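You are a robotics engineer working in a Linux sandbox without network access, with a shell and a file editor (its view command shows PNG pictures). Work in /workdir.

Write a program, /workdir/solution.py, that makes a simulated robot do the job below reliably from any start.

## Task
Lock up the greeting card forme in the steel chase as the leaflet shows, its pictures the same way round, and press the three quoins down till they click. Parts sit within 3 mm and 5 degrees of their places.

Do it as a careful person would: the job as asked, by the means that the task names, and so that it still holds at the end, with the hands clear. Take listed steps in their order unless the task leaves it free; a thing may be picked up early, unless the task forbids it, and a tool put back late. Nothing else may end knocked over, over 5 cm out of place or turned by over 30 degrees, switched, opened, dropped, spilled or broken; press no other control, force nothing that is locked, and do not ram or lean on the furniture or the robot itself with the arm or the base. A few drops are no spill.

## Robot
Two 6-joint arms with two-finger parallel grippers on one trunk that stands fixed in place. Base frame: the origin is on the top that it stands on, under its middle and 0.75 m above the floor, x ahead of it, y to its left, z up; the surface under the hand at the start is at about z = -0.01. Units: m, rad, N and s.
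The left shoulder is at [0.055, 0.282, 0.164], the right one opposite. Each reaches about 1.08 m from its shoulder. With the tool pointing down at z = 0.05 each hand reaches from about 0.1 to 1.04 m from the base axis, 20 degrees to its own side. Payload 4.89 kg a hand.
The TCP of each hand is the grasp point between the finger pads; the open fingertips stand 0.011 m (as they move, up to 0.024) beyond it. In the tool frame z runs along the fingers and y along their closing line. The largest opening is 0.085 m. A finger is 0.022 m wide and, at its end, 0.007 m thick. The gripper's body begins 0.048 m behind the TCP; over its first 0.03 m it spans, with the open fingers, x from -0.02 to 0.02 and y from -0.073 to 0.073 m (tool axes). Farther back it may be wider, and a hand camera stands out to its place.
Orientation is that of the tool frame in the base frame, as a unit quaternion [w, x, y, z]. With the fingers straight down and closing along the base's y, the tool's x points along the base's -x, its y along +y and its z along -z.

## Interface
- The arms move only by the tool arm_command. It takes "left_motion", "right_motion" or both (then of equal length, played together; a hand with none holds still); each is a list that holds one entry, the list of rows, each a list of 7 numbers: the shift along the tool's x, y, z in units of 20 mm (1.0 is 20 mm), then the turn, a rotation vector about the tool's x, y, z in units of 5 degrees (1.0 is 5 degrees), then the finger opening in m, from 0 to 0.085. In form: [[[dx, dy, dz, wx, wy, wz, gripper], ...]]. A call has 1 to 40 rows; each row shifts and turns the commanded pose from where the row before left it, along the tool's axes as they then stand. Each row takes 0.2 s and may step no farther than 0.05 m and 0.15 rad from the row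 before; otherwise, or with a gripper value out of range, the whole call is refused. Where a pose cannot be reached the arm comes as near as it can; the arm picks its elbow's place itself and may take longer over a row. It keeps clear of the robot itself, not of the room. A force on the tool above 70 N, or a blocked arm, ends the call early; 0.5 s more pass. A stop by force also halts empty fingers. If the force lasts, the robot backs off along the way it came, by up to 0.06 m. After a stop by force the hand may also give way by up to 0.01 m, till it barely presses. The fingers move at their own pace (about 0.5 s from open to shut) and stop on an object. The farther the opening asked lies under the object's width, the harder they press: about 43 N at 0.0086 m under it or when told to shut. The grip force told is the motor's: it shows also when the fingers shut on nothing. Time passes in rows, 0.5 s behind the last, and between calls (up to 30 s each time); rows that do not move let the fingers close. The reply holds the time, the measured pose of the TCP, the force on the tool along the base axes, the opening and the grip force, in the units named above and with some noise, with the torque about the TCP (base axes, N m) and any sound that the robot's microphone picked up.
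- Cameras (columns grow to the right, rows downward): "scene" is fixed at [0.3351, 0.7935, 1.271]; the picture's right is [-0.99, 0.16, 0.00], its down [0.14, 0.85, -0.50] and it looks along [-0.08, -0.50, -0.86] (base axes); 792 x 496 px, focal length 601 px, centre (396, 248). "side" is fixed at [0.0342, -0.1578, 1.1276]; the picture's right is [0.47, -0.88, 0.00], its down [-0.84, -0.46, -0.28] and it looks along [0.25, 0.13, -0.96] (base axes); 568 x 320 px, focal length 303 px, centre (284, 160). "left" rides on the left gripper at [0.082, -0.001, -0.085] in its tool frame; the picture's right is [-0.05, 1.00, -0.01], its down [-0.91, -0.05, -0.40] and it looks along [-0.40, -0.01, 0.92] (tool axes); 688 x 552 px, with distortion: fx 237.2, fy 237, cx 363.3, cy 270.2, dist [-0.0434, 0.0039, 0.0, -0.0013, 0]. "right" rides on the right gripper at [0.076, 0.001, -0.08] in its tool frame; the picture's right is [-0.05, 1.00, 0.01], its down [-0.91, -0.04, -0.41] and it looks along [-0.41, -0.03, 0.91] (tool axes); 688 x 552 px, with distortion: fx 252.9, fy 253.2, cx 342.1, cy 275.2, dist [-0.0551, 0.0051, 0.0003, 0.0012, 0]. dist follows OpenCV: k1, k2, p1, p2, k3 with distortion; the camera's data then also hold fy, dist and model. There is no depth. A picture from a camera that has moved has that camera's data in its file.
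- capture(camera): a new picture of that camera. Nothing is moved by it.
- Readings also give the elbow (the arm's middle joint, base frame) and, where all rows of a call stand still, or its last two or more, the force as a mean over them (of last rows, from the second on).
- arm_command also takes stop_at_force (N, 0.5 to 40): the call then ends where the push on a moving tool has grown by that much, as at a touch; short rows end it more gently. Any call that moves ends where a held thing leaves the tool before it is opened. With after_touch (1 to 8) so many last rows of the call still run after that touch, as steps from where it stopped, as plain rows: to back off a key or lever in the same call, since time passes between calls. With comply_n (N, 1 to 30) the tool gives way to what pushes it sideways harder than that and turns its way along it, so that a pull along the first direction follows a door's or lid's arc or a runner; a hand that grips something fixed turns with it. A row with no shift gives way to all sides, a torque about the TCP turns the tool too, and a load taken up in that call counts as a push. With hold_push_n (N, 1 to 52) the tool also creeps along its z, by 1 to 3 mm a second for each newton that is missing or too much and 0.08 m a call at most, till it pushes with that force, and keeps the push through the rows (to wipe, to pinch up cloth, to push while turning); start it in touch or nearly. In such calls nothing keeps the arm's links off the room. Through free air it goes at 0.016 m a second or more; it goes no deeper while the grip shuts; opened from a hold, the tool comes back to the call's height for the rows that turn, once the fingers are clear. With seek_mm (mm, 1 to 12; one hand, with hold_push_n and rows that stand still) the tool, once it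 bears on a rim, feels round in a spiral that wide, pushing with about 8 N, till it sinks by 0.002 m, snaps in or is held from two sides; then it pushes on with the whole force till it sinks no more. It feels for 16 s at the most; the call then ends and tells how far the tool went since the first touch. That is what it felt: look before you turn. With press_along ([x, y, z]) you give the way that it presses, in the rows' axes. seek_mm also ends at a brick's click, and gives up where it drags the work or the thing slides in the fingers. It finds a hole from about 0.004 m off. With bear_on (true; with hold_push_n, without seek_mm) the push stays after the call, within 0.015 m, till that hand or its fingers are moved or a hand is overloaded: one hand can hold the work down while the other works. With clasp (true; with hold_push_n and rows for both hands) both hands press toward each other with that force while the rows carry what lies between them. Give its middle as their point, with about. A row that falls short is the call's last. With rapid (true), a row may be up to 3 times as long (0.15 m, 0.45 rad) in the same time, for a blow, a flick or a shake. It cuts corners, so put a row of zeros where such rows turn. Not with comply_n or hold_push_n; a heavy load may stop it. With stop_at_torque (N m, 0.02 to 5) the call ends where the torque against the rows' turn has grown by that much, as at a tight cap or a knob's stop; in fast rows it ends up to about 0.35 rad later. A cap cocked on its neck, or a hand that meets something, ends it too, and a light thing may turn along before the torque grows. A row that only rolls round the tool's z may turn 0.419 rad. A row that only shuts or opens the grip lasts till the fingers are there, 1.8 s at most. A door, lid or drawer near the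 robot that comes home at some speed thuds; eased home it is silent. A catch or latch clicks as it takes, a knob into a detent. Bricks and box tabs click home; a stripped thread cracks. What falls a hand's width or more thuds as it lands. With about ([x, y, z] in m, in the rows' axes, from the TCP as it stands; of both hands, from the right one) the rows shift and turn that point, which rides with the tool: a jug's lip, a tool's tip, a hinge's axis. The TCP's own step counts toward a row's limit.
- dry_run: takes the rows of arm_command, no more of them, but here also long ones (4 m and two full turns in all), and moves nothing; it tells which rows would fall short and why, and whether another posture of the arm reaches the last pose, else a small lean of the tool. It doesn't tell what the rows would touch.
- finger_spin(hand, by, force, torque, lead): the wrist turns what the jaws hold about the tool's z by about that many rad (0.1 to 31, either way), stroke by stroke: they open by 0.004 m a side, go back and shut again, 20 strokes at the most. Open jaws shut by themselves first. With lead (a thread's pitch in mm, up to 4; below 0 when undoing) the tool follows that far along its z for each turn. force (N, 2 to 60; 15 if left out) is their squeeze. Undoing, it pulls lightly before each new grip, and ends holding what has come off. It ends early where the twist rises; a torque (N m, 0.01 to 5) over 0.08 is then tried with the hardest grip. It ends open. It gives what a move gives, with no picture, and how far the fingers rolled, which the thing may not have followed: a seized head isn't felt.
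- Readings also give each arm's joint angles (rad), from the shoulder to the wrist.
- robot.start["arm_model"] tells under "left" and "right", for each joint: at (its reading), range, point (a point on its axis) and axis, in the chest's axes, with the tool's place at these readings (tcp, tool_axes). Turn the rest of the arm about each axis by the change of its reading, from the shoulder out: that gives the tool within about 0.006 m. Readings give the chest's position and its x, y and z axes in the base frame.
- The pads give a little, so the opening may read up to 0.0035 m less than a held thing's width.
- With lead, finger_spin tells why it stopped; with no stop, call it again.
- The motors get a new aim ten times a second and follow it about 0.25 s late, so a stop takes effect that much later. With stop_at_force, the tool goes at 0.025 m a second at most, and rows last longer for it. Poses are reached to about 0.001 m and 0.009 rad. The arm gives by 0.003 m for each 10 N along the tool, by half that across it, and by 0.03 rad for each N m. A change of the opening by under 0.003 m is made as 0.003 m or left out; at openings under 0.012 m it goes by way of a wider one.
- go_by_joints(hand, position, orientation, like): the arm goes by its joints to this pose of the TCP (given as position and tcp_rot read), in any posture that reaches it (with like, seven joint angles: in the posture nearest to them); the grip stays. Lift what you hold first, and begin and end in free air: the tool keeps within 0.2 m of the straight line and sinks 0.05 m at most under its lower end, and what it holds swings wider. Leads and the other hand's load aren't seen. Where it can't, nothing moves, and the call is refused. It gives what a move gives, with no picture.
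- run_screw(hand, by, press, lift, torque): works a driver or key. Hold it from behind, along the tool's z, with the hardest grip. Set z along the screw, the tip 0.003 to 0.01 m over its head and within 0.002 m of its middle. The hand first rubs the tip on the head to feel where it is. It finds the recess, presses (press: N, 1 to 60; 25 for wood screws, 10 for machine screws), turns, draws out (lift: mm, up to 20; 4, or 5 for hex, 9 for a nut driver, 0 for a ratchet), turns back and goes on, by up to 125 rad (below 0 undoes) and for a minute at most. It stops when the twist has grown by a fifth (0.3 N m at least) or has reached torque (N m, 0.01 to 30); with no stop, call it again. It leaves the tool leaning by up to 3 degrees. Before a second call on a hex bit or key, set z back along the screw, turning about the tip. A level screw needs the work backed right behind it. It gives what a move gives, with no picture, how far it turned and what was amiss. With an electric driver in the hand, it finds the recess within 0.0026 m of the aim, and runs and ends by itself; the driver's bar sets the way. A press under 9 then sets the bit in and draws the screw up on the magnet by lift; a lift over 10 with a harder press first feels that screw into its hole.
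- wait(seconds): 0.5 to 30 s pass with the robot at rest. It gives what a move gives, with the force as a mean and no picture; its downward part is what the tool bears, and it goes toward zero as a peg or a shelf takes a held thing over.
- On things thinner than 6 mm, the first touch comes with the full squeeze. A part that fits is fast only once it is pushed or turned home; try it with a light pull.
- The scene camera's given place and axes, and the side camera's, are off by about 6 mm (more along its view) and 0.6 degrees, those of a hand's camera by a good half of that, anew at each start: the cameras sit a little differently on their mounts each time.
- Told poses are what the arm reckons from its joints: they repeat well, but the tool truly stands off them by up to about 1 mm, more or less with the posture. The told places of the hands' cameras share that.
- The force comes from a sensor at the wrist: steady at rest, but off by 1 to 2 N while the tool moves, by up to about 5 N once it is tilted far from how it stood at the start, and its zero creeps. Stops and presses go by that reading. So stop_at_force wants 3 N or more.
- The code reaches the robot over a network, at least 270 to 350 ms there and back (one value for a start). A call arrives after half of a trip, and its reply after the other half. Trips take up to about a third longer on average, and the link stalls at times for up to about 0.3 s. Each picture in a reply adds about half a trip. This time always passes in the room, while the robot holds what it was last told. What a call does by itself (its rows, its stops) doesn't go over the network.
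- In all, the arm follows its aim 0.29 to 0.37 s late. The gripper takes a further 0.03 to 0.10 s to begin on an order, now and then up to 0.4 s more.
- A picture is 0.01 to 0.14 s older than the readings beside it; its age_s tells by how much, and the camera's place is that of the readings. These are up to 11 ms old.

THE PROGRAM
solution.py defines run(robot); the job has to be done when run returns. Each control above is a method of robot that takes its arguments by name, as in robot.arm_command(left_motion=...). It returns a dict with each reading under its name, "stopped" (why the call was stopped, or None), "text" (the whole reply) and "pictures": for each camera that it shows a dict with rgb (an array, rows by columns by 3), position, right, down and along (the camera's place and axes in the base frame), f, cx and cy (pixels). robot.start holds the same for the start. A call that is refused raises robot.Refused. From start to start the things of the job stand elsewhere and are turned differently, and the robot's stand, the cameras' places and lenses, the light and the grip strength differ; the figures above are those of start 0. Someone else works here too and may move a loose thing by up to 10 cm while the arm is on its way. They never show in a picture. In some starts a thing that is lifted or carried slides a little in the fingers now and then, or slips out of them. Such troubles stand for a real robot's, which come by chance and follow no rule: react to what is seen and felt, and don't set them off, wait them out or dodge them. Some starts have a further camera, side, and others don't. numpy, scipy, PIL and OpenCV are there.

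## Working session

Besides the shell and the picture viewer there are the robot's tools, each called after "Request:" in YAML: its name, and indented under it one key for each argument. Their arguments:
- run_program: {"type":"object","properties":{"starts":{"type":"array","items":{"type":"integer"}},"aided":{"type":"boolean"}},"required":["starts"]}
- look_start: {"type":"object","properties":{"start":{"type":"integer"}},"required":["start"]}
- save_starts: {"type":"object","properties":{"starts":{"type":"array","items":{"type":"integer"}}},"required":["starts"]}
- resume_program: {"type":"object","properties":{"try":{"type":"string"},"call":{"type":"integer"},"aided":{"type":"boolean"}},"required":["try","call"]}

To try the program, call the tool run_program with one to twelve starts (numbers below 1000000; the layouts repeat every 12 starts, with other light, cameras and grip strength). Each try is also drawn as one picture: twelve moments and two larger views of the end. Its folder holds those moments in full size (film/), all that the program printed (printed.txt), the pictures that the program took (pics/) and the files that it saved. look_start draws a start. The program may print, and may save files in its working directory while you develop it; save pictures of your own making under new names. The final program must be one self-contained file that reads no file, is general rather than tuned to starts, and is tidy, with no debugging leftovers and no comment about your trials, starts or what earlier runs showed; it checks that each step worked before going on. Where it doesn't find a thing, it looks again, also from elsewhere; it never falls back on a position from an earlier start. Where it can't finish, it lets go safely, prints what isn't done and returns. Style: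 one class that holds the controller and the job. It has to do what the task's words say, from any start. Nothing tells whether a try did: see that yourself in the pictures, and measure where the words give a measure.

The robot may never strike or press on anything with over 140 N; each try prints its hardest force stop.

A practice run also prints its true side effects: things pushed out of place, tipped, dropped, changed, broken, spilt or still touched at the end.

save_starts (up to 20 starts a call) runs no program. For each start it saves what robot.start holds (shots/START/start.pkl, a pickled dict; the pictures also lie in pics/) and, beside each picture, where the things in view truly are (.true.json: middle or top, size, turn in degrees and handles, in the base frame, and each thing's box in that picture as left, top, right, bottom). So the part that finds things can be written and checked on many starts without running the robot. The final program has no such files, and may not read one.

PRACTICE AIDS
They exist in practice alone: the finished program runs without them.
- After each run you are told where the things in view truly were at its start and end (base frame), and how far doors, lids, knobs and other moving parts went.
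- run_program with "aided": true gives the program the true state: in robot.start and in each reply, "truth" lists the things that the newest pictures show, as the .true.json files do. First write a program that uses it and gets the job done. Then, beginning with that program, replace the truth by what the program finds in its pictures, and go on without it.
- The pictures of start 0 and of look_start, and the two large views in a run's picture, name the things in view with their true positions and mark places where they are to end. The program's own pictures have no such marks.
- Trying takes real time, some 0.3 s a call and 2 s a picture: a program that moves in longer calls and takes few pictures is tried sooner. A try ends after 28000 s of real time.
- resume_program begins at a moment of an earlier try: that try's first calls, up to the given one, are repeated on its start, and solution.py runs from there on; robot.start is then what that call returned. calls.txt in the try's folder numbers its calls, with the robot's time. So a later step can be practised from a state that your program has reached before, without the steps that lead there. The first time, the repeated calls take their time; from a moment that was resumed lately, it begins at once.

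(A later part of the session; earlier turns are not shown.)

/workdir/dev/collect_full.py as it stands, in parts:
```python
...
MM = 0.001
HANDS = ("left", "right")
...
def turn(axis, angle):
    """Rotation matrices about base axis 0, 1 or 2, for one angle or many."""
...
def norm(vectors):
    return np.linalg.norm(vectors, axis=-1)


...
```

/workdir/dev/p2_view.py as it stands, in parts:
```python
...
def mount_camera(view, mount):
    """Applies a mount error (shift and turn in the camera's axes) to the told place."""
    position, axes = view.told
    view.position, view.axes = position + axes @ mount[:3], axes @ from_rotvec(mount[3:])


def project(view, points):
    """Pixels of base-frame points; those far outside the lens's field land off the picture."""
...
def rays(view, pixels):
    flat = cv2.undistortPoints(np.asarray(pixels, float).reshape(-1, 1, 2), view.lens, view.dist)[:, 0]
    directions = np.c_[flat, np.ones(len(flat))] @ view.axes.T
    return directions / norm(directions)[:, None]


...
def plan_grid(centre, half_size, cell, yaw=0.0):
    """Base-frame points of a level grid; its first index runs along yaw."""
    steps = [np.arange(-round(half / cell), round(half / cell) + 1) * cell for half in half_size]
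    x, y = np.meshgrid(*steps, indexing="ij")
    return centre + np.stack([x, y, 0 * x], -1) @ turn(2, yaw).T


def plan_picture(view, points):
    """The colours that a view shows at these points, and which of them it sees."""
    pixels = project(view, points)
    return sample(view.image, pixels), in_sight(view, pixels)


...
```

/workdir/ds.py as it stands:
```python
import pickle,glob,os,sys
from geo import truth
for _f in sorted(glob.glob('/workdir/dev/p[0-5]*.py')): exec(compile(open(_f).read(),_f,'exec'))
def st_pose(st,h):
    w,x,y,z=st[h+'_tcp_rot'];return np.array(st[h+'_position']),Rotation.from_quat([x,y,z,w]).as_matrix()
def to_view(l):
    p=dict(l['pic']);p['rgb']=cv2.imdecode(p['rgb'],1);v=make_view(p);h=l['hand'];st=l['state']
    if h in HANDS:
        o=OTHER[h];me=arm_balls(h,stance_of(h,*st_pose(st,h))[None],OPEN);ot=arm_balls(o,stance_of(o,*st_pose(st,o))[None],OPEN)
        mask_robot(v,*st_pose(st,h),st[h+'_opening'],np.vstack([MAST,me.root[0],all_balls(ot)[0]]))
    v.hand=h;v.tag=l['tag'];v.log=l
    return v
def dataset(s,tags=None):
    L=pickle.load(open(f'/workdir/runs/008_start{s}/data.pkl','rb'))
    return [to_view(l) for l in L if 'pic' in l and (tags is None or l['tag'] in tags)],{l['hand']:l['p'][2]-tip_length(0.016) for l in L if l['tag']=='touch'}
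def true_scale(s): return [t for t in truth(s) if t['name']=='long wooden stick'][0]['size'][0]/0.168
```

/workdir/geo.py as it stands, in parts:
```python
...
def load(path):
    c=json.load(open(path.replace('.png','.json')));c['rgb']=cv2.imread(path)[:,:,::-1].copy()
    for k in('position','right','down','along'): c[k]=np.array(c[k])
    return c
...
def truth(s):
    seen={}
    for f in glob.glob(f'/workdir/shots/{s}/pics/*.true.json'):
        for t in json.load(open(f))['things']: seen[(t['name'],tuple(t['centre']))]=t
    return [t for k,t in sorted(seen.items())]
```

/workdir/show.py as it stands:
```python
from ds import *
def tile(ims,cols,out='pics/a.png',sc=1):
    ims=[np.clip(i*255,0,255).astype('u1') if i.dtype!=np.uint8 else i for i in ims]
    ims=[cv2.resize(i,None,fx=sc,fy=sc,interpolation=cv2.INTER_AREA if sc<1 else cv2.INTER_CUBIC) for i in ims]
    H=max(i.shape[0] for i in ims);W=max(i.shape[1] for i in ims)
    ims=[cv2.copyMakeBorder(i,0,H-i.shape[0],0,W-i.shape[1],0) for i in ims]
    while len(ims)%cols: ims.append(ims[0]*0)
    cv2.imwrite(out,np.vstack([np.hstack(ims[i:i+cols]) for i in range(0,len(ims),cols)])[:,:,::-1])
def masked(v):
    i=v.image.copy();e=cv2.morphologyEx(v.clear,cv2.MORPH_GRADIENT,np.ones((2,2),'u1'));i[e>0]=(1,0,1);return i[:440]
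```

View /workdir/start0/pics/000_scene.png

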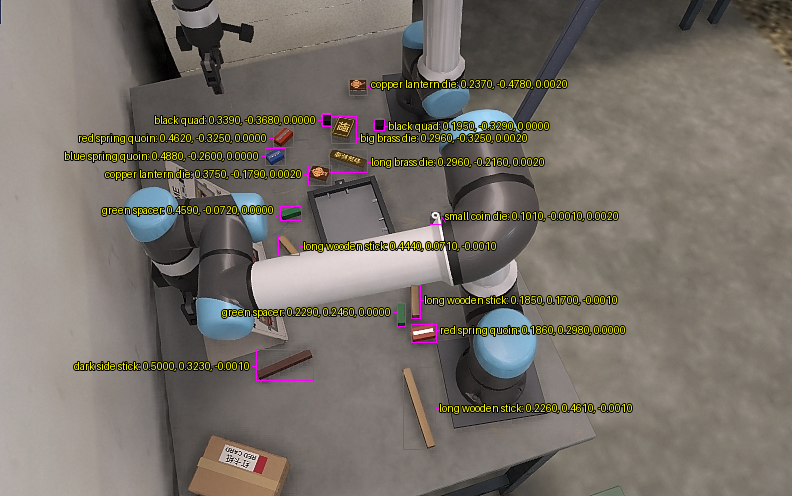

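```bash
cd /workdir; cat > v1.py <<'E'
from show import *
s=int(sys.argv[1])
V,_=dataset(s,('survey',))
tile([masked(v) for v in V],3,sc=0.85)
E
python v1.py 1
```

```text
(no output)
```

View /workdir/pics/a.png

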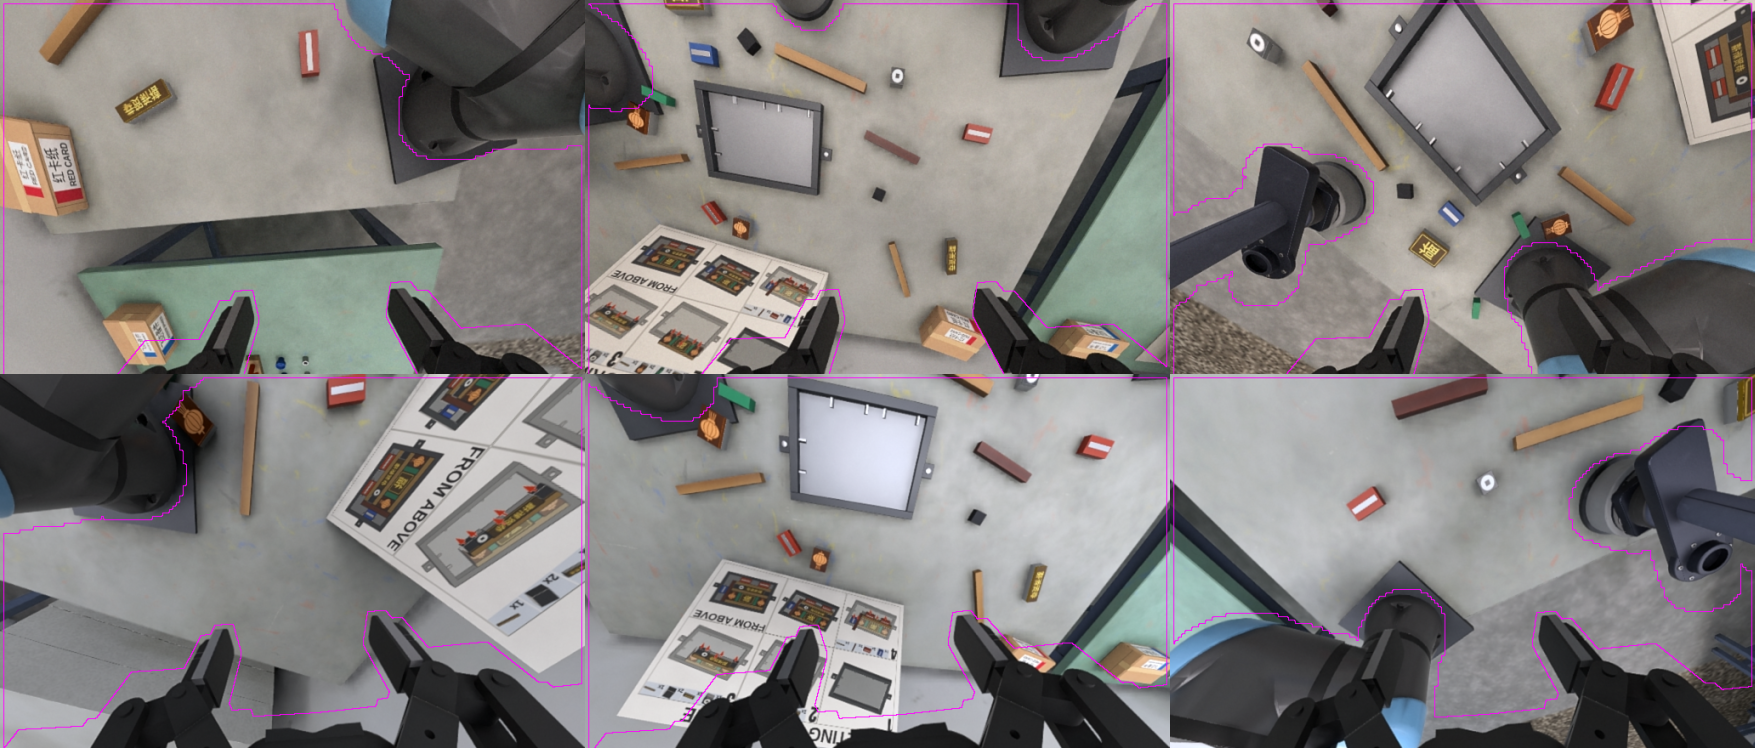

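```bash
cd /workdir; cat > v2.py <<'E'
from show import *
C=pickle.load(open('chases.pkl','rb'));F={}
for s in range(12):
    V,_=dataset(s,('close',))
    for v in V:
        mount_camera(v,C[s,v.hand].mount);t=v.log['part']
        u=project(v,np.array(t['centre'])).astype(int)
        F.setdefault(t['name'],[]).append(v.image[max(0,u[1]-55):u[1]+55,u[0]-55:u[0]+55])
ims=[]
for n in sorted(F):
    if 'stick' in n: continue
    ims+=(F[n][::max(1,len(F[n])//3)]*3)[:3]
tile(ims,6,sc=2.4)
E
python v2.py
```

```text
(no output)
```

View /workdir/pics/a.png

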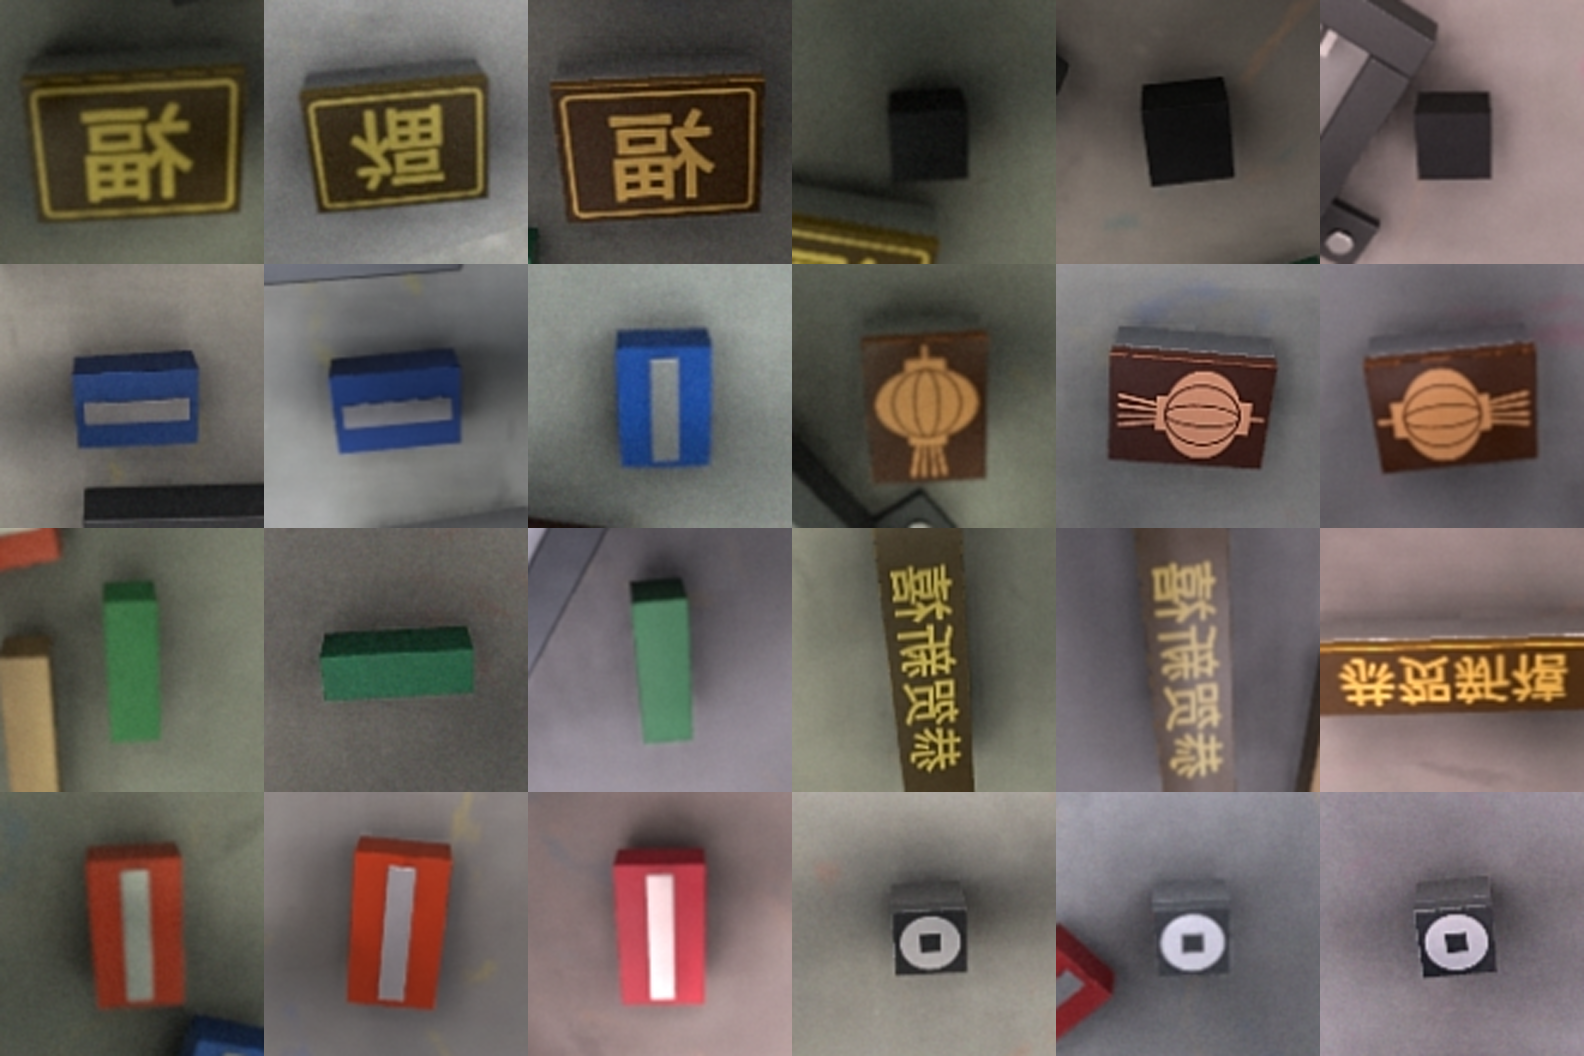

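```bash
cd /workdir; python -c "
from geo import *
for s in (0,12,1,13): print([(t['centre'],t['yaw'],t['size']) for t in truth(s)][:3])
"
cat > avg.py <<'E'
from show import *
C=pickle.load(open('chases.pkl','rb'));F={}
SZ={'big brass die':(47.6,63.7),'long brass die':(23.7,95.6),'copper lantern die':(47.6,35.7),'small coin die':(23.7,23.7),'red spring quoin':(27.5,50),'blue spring quoin':(40,27.5)}
for s in range(12):
    V,_=dataset(s,('calib','close'));T=truth(s)
    for v in V:
        c=C[s,v.hand];mount_camera(v,c.mount)
        for t in T:
            if t['name'] not in SZ: continue
            sz=np.array(SZ[t['name']])*MM;ce=np.array(t['centre']);ce[2]=c.centre[2]+c.scale*((0.0233 if 'die' in t['name'] else 0.0192)-0.005)
            d=norm(ce-v.position)
            if d>0.19 or (v.position-ce)[2]/d<0.75: continue
            P=ce+c.scale*plan_grid(np.zeros(3),sz/2+0.004,0.00025,np.radians(t['yaw']+90));im,ok=plan_picture(v,P)
            if ok.all(): F.setdefault(t['name'],[]).append(im[::-1,::-1].copy())
out={}
for n,L in F.items():
    ref=np.mean(L,0);mask=np.zeros(ref.shape[:2],'u1');mask[18:-18,18:-18]=1
    for it in range(3):
        A=[];W=[]
        for im in L:
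            w=np.eye(2,3,dtype='f4')
            try: cc,w=cv2.findTransformECC(ref[...,1].copy(),im[...,1].copy(),w,cv2.MOTION_EUCLIDEAN,(3,50,1e-5),mask,5)
            except: continue
            A.append(cv2.warpAffine(im,w,im.shape[1::-1],flags=cv2.INTER_LINEAR+cv2.WARP_INVERSE_MAP,borderMode=cv2.BORDER_REPLICATE));c0=np.array([*im.shape[1::-1],2])/2;W.append(w@c0-c0[:2])
        ref=np.mean(A,0)
    print(n,len(L),np.mean(W,0)/4,np.std(W,0)/4);out[n]=ref
pickle.dump(out,open('faces.pkl','wb'))
ims=[]
for n,r in out.items():
    r=cv2.resize(r,None,fx=1.5,fy=1.5).copy();cv2.rectangle(r,(24,24),(r.shape[1]-25,r.shape[0]-25),(0,1,1),1);ims.append(r)
tile(ims,3)
E
python avg.py
```

```text
[([0.296, -0.325, 0.002], -115.0, [0.065, 0.049, 0.024]), ([0.195, -0.329, 0.0], -17.0, [0.024, 0.024, 0.02]), ([0.339, -0.368, 0.0], 80.0, [0.024, 0.024, 0.02])]
[([0.296, -0.325, 0.002], -115.0, [0.065, 0.049, 0.024]), ([0.195, -0.329, 0.0], -17.0, [0.024, 0.024, 0.02]), ([0.339, -0.368, 0.0], 80.0, [0.024, 0.024, 0.02])]
[([0.004, -0.192, 0.002], 82.0, [0.061, 0.046, 0.022]), ([0.076, -0.107, 0.0], 119.0, [0.023, 0.023, 0.018]), ([0.349, 0.091, 0.0], 62.0, [0.023, 0.023, 0.018])]
[([0.004, -0.192, 0.002], 82.0, [0.061, 0.046, 0.022]), ([0.076, -0.107, 0.0], 119.0, [0.023, 0.023, 0.018]), ([0.349, 0.091, 0.0], 62.0, [0.023, 0.023, 0.018])]
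big brass die 15 [-0.00289496  0.00220068] [0.42269995 0.71197857]
red spring quoin 30 [0.02274733 0.01075197] [0.54460941 0.52972545]
copper lantern die 33 [-0.07865526  0.04936868] [0.56437746 0.48600334]
long brass die 15 [-0.0162568   0.07460019] [0.41850397 0.70536048]
small coin die 15 [-0.05507038 -0.02558329] [0.59120313 0.4897321 ]
blue spring quoin 13 [-0.16295157  0.05931742] [0.54332624 0.61581216]
```

View /workdir/pics/a.png

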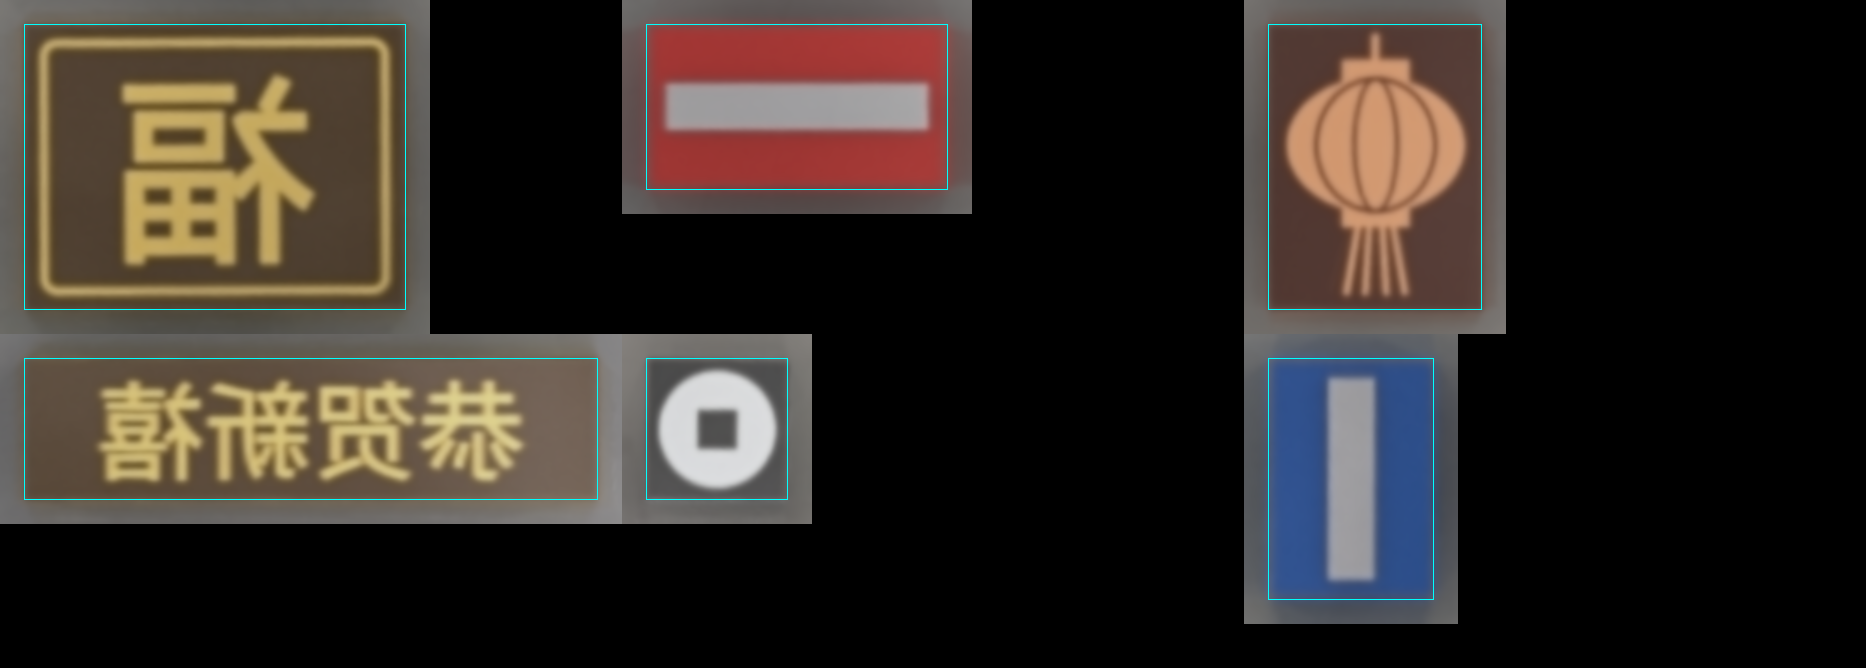

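```bash
cd /workdir; cat > v3.py <<'E'
from show import *
C=pickle.load(open('chases.pkl','rb'));ims=[]
for s in range(12):
    V,_=dataset(s,('scene',));v=V[0];c=C[s,'left']
    P=plan_grid(c.centre+turn(2,c.yaw)@[0.1,0.1,-0.005],(0.42,0.72),0.003,c.yaw);im,ok=plan_picture(v,P)
    im=(im[::-1,::-1]*255).astype('u1').copy();cv2.putText(im,str(s),(5,20),0,0.7,(255,255,0),2)
    cv2.line(im,(0,100),(480,100),(0,255,255),1);cv2.line(im,(273,0),(273,280),(0,255,255),1)
    ims.append(im)
tile(ims,4)
E
python v3.py
```

```text
(no output)
```

View /workdir/pics/a.png

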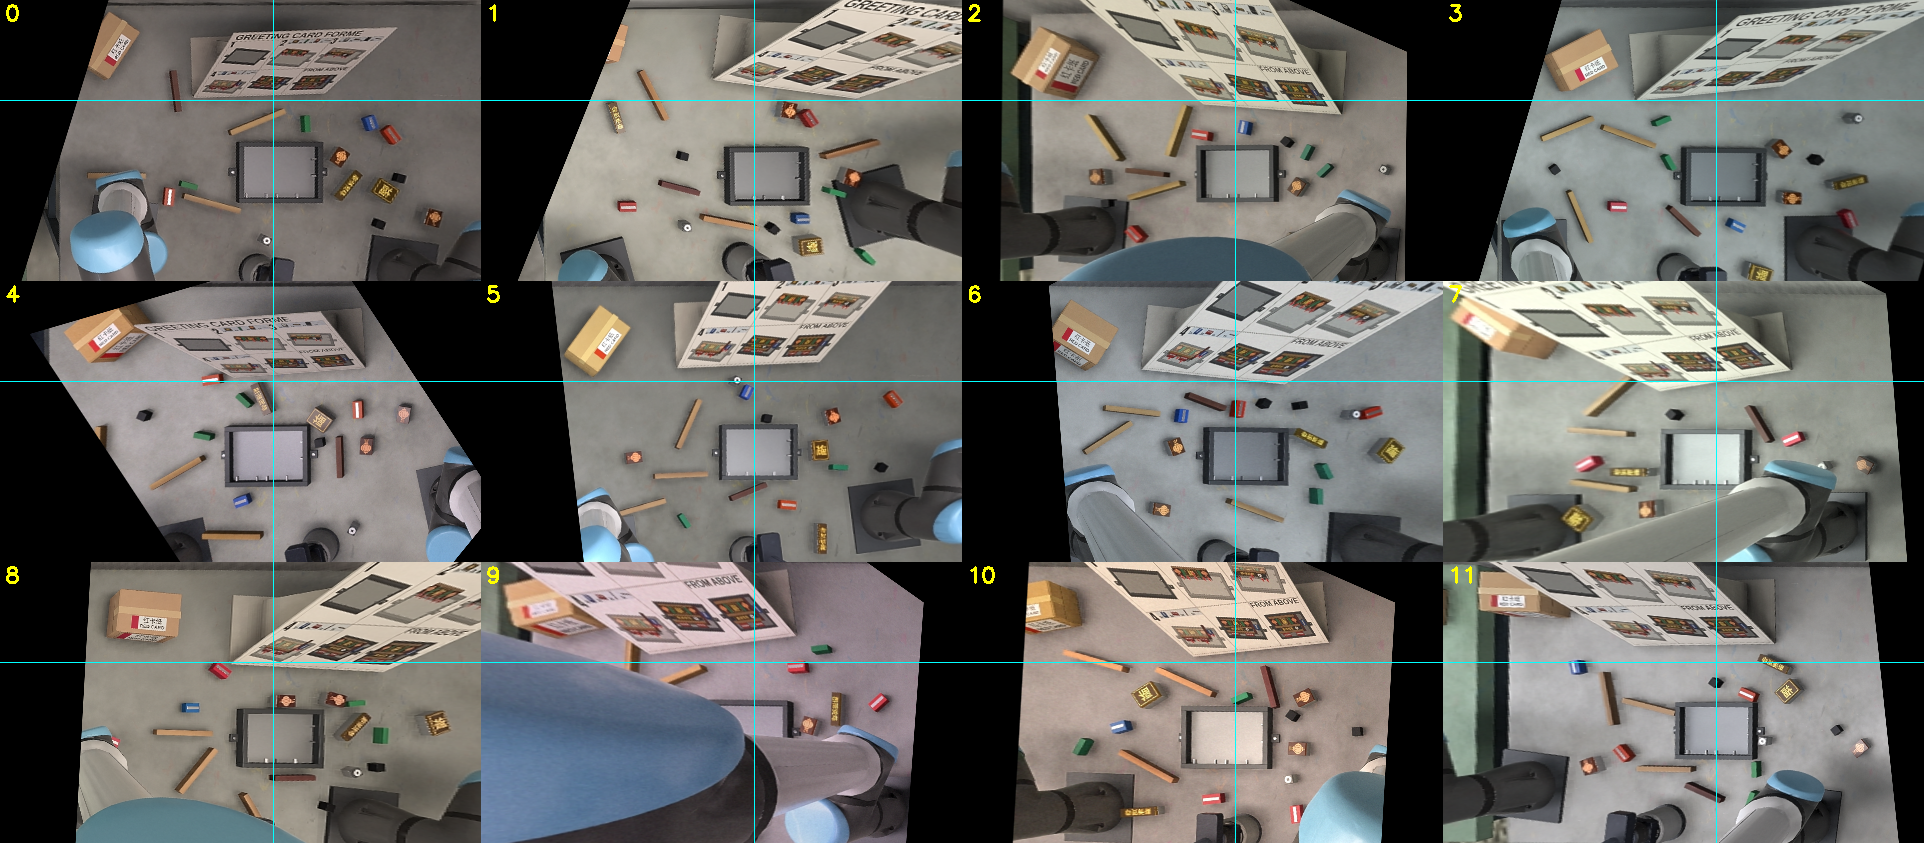

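```bash
cd /workdir; cat > lf.py <<'E'
from show import *
C=pickle.load(open('chases.pkl','rb'));ims=[]
sift=cv2.SIFT_create(contrastThreshold=0.02);bf=cv2.BFMatcher()
def g8(i): i=i.mean(-1);return np.clip(i/np.percentile(i,99)*255,0,255).astype('u1')
for s in range(12):
    V,_=dataset(s,('survey','calib'));c=C[s,'left']
    for v in V: mount_camera(v,C[s,v.hand].mount)
    a,b=[[v for v in V if v.hand==h and v.tag=='survey'][1] for h in HANDS]
    (k1,d1),(k2,d2)=[sift.detectAndCompute(g8(v.image),v.clear) for v in(a,b)]
    M=[m for m,n in bf.knnMatch(d1,d2,2) if m.distance<0.8*n.distance]
    r1=rays(a,[k1[m.queryIdx].pt for m in M]);r2=rays(b,[k2[m.trainIdx].pt for m in M]);P=[]
    for x,y in zip(r1,r2):
        t,res,_,_=np.linalg.lstsq(np.c_[x,-y],b.position-a.position,rcond=None)
        if res[0]<0.003**2: P.append(a.position+t[0]*x)
    P=(np.array(P)-c.centre)@turn(2,c.yaw)+[0,0,0.005];P=P[(P[:,2]>0.03)&(P[:,0]>0.19)&(abs(P[:,1])<0.33)&(P[:,2]<0.3)]
    f=least_squares(lambda q:P[:,0]-q[0]+q[1]*P[:,1]-q[2]*P[:,2],[0.22,0,0.5],loss='cauchy',f_scale=0.003).x if len(P)>3 else np.array([.22,0,.5])
    print(s,len(P),f[0].round(3),np.degrees(np.arctan(f[1:])).round(1),round(np.degrees(c.yaw),1),round(c.scale,3))
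    R=turn(2,c.yaw+np.arctan(f[1]))@turn(1,np.arctan(f[2])-np.pi/2)
    G=c.centre+turn(2,c.yaw)@[f[0],0,-0.005]+plan_grid(np.array([0.14,0,0]),(0.2,0.4),0.002)@R.T
    i1,o1=plan_picture(a,G);i2,o2=plan_picture(b,G);im=(i1*o1[...,None]+i2*o2[...,None])/np.maximum(1,o1*1+o2)[...,None]
    ims.append(im[::-1,::-1])
tile(ims,4)
E
python lf.py
```

```text
0 40 0.227 [ 1.8 29.4] 8.1 1.026
1 106 0.26 [-7.8 31.3] -14.5 0.96
2 44 0.202 [-4.9 30. ] 5.6 0.963
3 28 0.241 [ 6.  30.1] -1.4 0.958
4 32 0.227 [ 4.1 30.1] -11.9 0.994
5 34 0.253 [ 1.8 29.8] -7.7 0.939
6 52 0.221 [-4.7 30.2] 3.7 0.943
7 24 0.226 [10.3 31.5] -0.0 0.993
8 33 0.209 [-2.2 29.9] 5.6 0.967
9 28 0.257 [ 8.3 29.6] -0.6 0.99
10 36 0.253 [ 6.8 30.8] 2.2 1.032
11 23 0.252 [ 0.6 29.6] 6.5 0.965
```

View /workdir/pics/a.png

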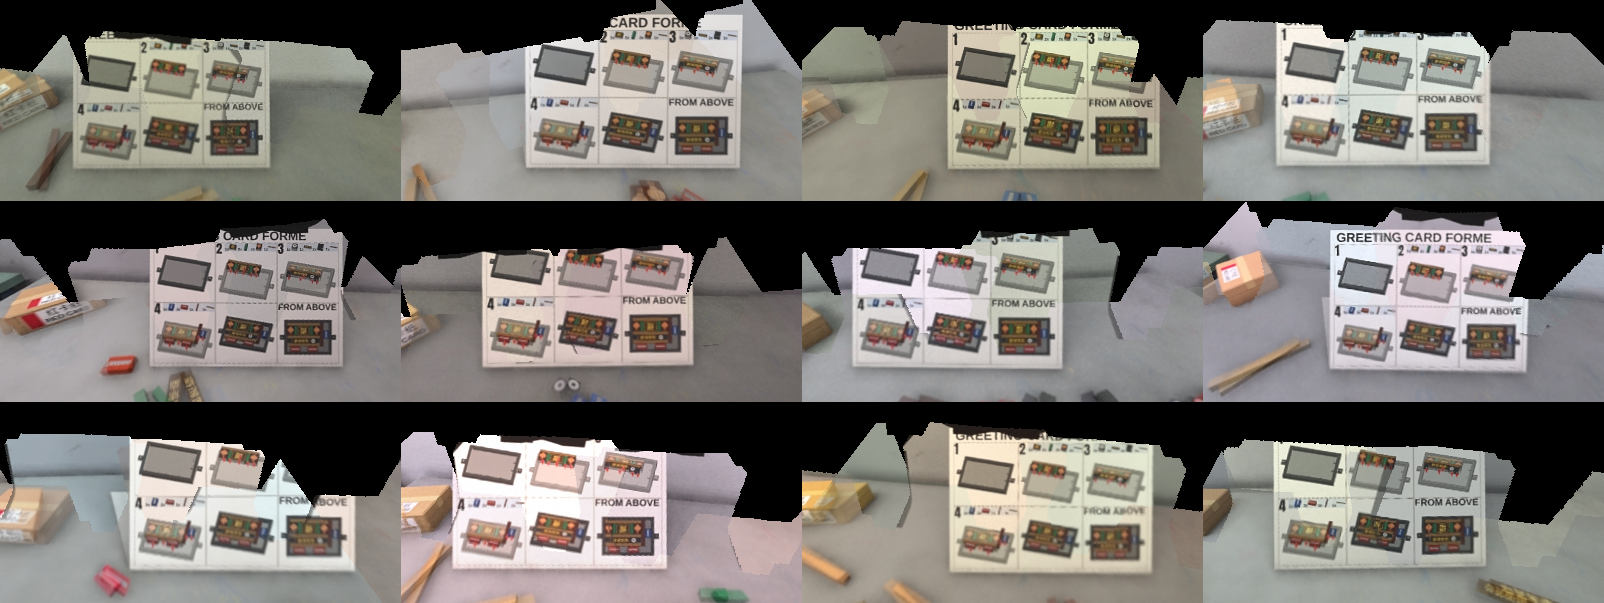

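```bash
cd /workdir; cat > mkart.py <<'E'
from show import *
F=pickle.load(open('faces.pkl','rb'));out=''
for n,var,rows,cols in(('big brass die','FORTUNE',22,60),('long brass die','GREETING',10,72),('copper lantern die','LANTERN',22,30),('small coin die','COIN',10,20)):
    g=F[n][...,1];c=(np.array(g.shape)-1)/2
    if var=='FORTUNE': c+= [0.2,0]
    if var=='COIN': c+=[0.6,0.5]
    y,x=np.meshgrid((np.arange(rows*8)-rows*4+.5)+c[0],(np.arange(cols*4)-cols*2+.5)+c[1],indexing='ij')
    inner=g[20:-20,20:-20];lo=ndimage.gaussian_filter1d(ndimage.minimum_filter1d(np.percentile(g[20:-20],10,axis=0),41),20)[None];hi=np.percentile(inner,97)
    a=ndimage.map_coordinates((g-lo)/(hi-lo),[y,x],order=1);a=np.clip((a-0.5)*1.8+0.5,0,1)
    print(var,np.array(ndimage.center_of_mass(a))-(np.array(a.shape)-1)/2)
    a=a.reshape(rows,8,cols,4).mean((1,3));print(np.corrcoef(a.ravel(),a[::-1,::-1].ravel())[0,1])
    out+=var+' = """\n'+'\n'.join(''.join('.-+#'[int(round(v*3))] for v in r) for r in a)+'"""\n'
open('dev/p4_art.py','w').write('''# ---------------------------------------------------------------- the forme
# The dies' pictures as the leaflet shows them; a character is 1 mm wide and 2 mm high.

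'''+out+'\n');print(out)
E
python mkart.py
```

```text
FORTUNE [ 1.08453868 -4.16097273]
0.6359384418023298
GREETING [-0.05255997 -3.01714016]
0.5800119564334446
LANTERN [-9.03705562  0.50892226]
0.4280950615778637
COIN [-0.37074637 -0.40144291]
0.9823769477012654
FORTUNE = """
.-++++++++++++++++++++++++++++++++++++++++++++++++++++++++-.
-#-......................................................+#.
-#-......................................................-#.
-#-....................................-+-...............-#.
-#-...........-##################-....+###-..............-#.
-#-...........-++++++++++++++++++-...+###-...............-#.
-#-.............-++++++++++++++-.-+++####++++-...........-#.
-#-.............+###++++++++###+.+###########-...........-#.
-#-.............+##+........+##+..+##+...................-#.
-#-.............+##############+...+###-.................-#-
-#-.............-++++++++++++++-...-####+................-#-
-#-............++++++++++++++++++++#######+..............-#-
-#-...........-####+++####++++######++######+-...........-#-
-#-...........-###-...-###...-###++-.+##+-+###-..........-#-
-#-...........-##################-...+##+..---...........-#-
-#-...........-###+---+###+--+###-...+##+................-#-
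-#-............###----+###----###-...+##+................-#-
-#-............##################-...+##+................-#-
-#-............###+-----------###-...+##+................-#-
-#-......................................................-#-
.#+.....................................................-++.
..+++++++++++++++++++++++++++++++++++++++++++++++++++++++-.."""
GREETING = """
........................................................................
.----+#+---..-++...-+++---...-+#-....-+++++----+##+--.....-##-..+#+.....
.-++####+++++##++-...---+#++##++##+..+#+--##+##++##+-..-#############+..
..+#######+-##+--.......+#+-+#--#+...+#+-+##+##--##+-..---+##---+#+----.
..+#++++##+.-##-..-+###+###+++##+++-.--+###+++###++++.-++####++++###+++.
..-##+++##--####+-..-#+.-#++++##+++....##+++##+++#+....-+##+..-++-+#+-..
.+#########+-+#++-..-#-.-#+-####+#-....##-..##..-#+...-++##++#+#+-##+++.
.-##++++##+..-#-....-#-..+##+-#+-+#....+#+++##+--+-.....+#--#+-#+.-##-..
.-##+++++#+..-#-....-#-..-#+..+#+-...-+#++--..-+##++....-...-..##++--...
..--.....-....-......-............................--............---....."""
LANTERN = """
..............++..............
..............++..............
.........-##########+.........
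.........+##++++++##+.........
.....-+++++#++##++#+++++-.....
...-###++###+####+####+###+...
.-+###+####++#####+####+####-.
-####+#####+######+#####+####-
+####+#####+######+#####+#####
+####+#####+######+#####++####
-####+#####+######+#####+####+
.-###++####+######+####++###+.
..-+###+####+####+####++##+-..
.....++#++##+####+##++##+-....
........-+#++-++-++##-........
.........+##########+.........
...........++++-#++...........
...........#-+--#-#-..........
..........-+.+-.#-++..........
..........++.#-.#--+..........
..........#-.#..+-.#-.........
..........-..-..--.--........."""
COIN = """
.....-++####++-.....
..-+############+-..
.+################-.
-#####+------######-
+#####+......+#####+
+#####+......######+
-######-----+######-
.-################-.
..-+############+...
.....-+++##+++-....."""
```

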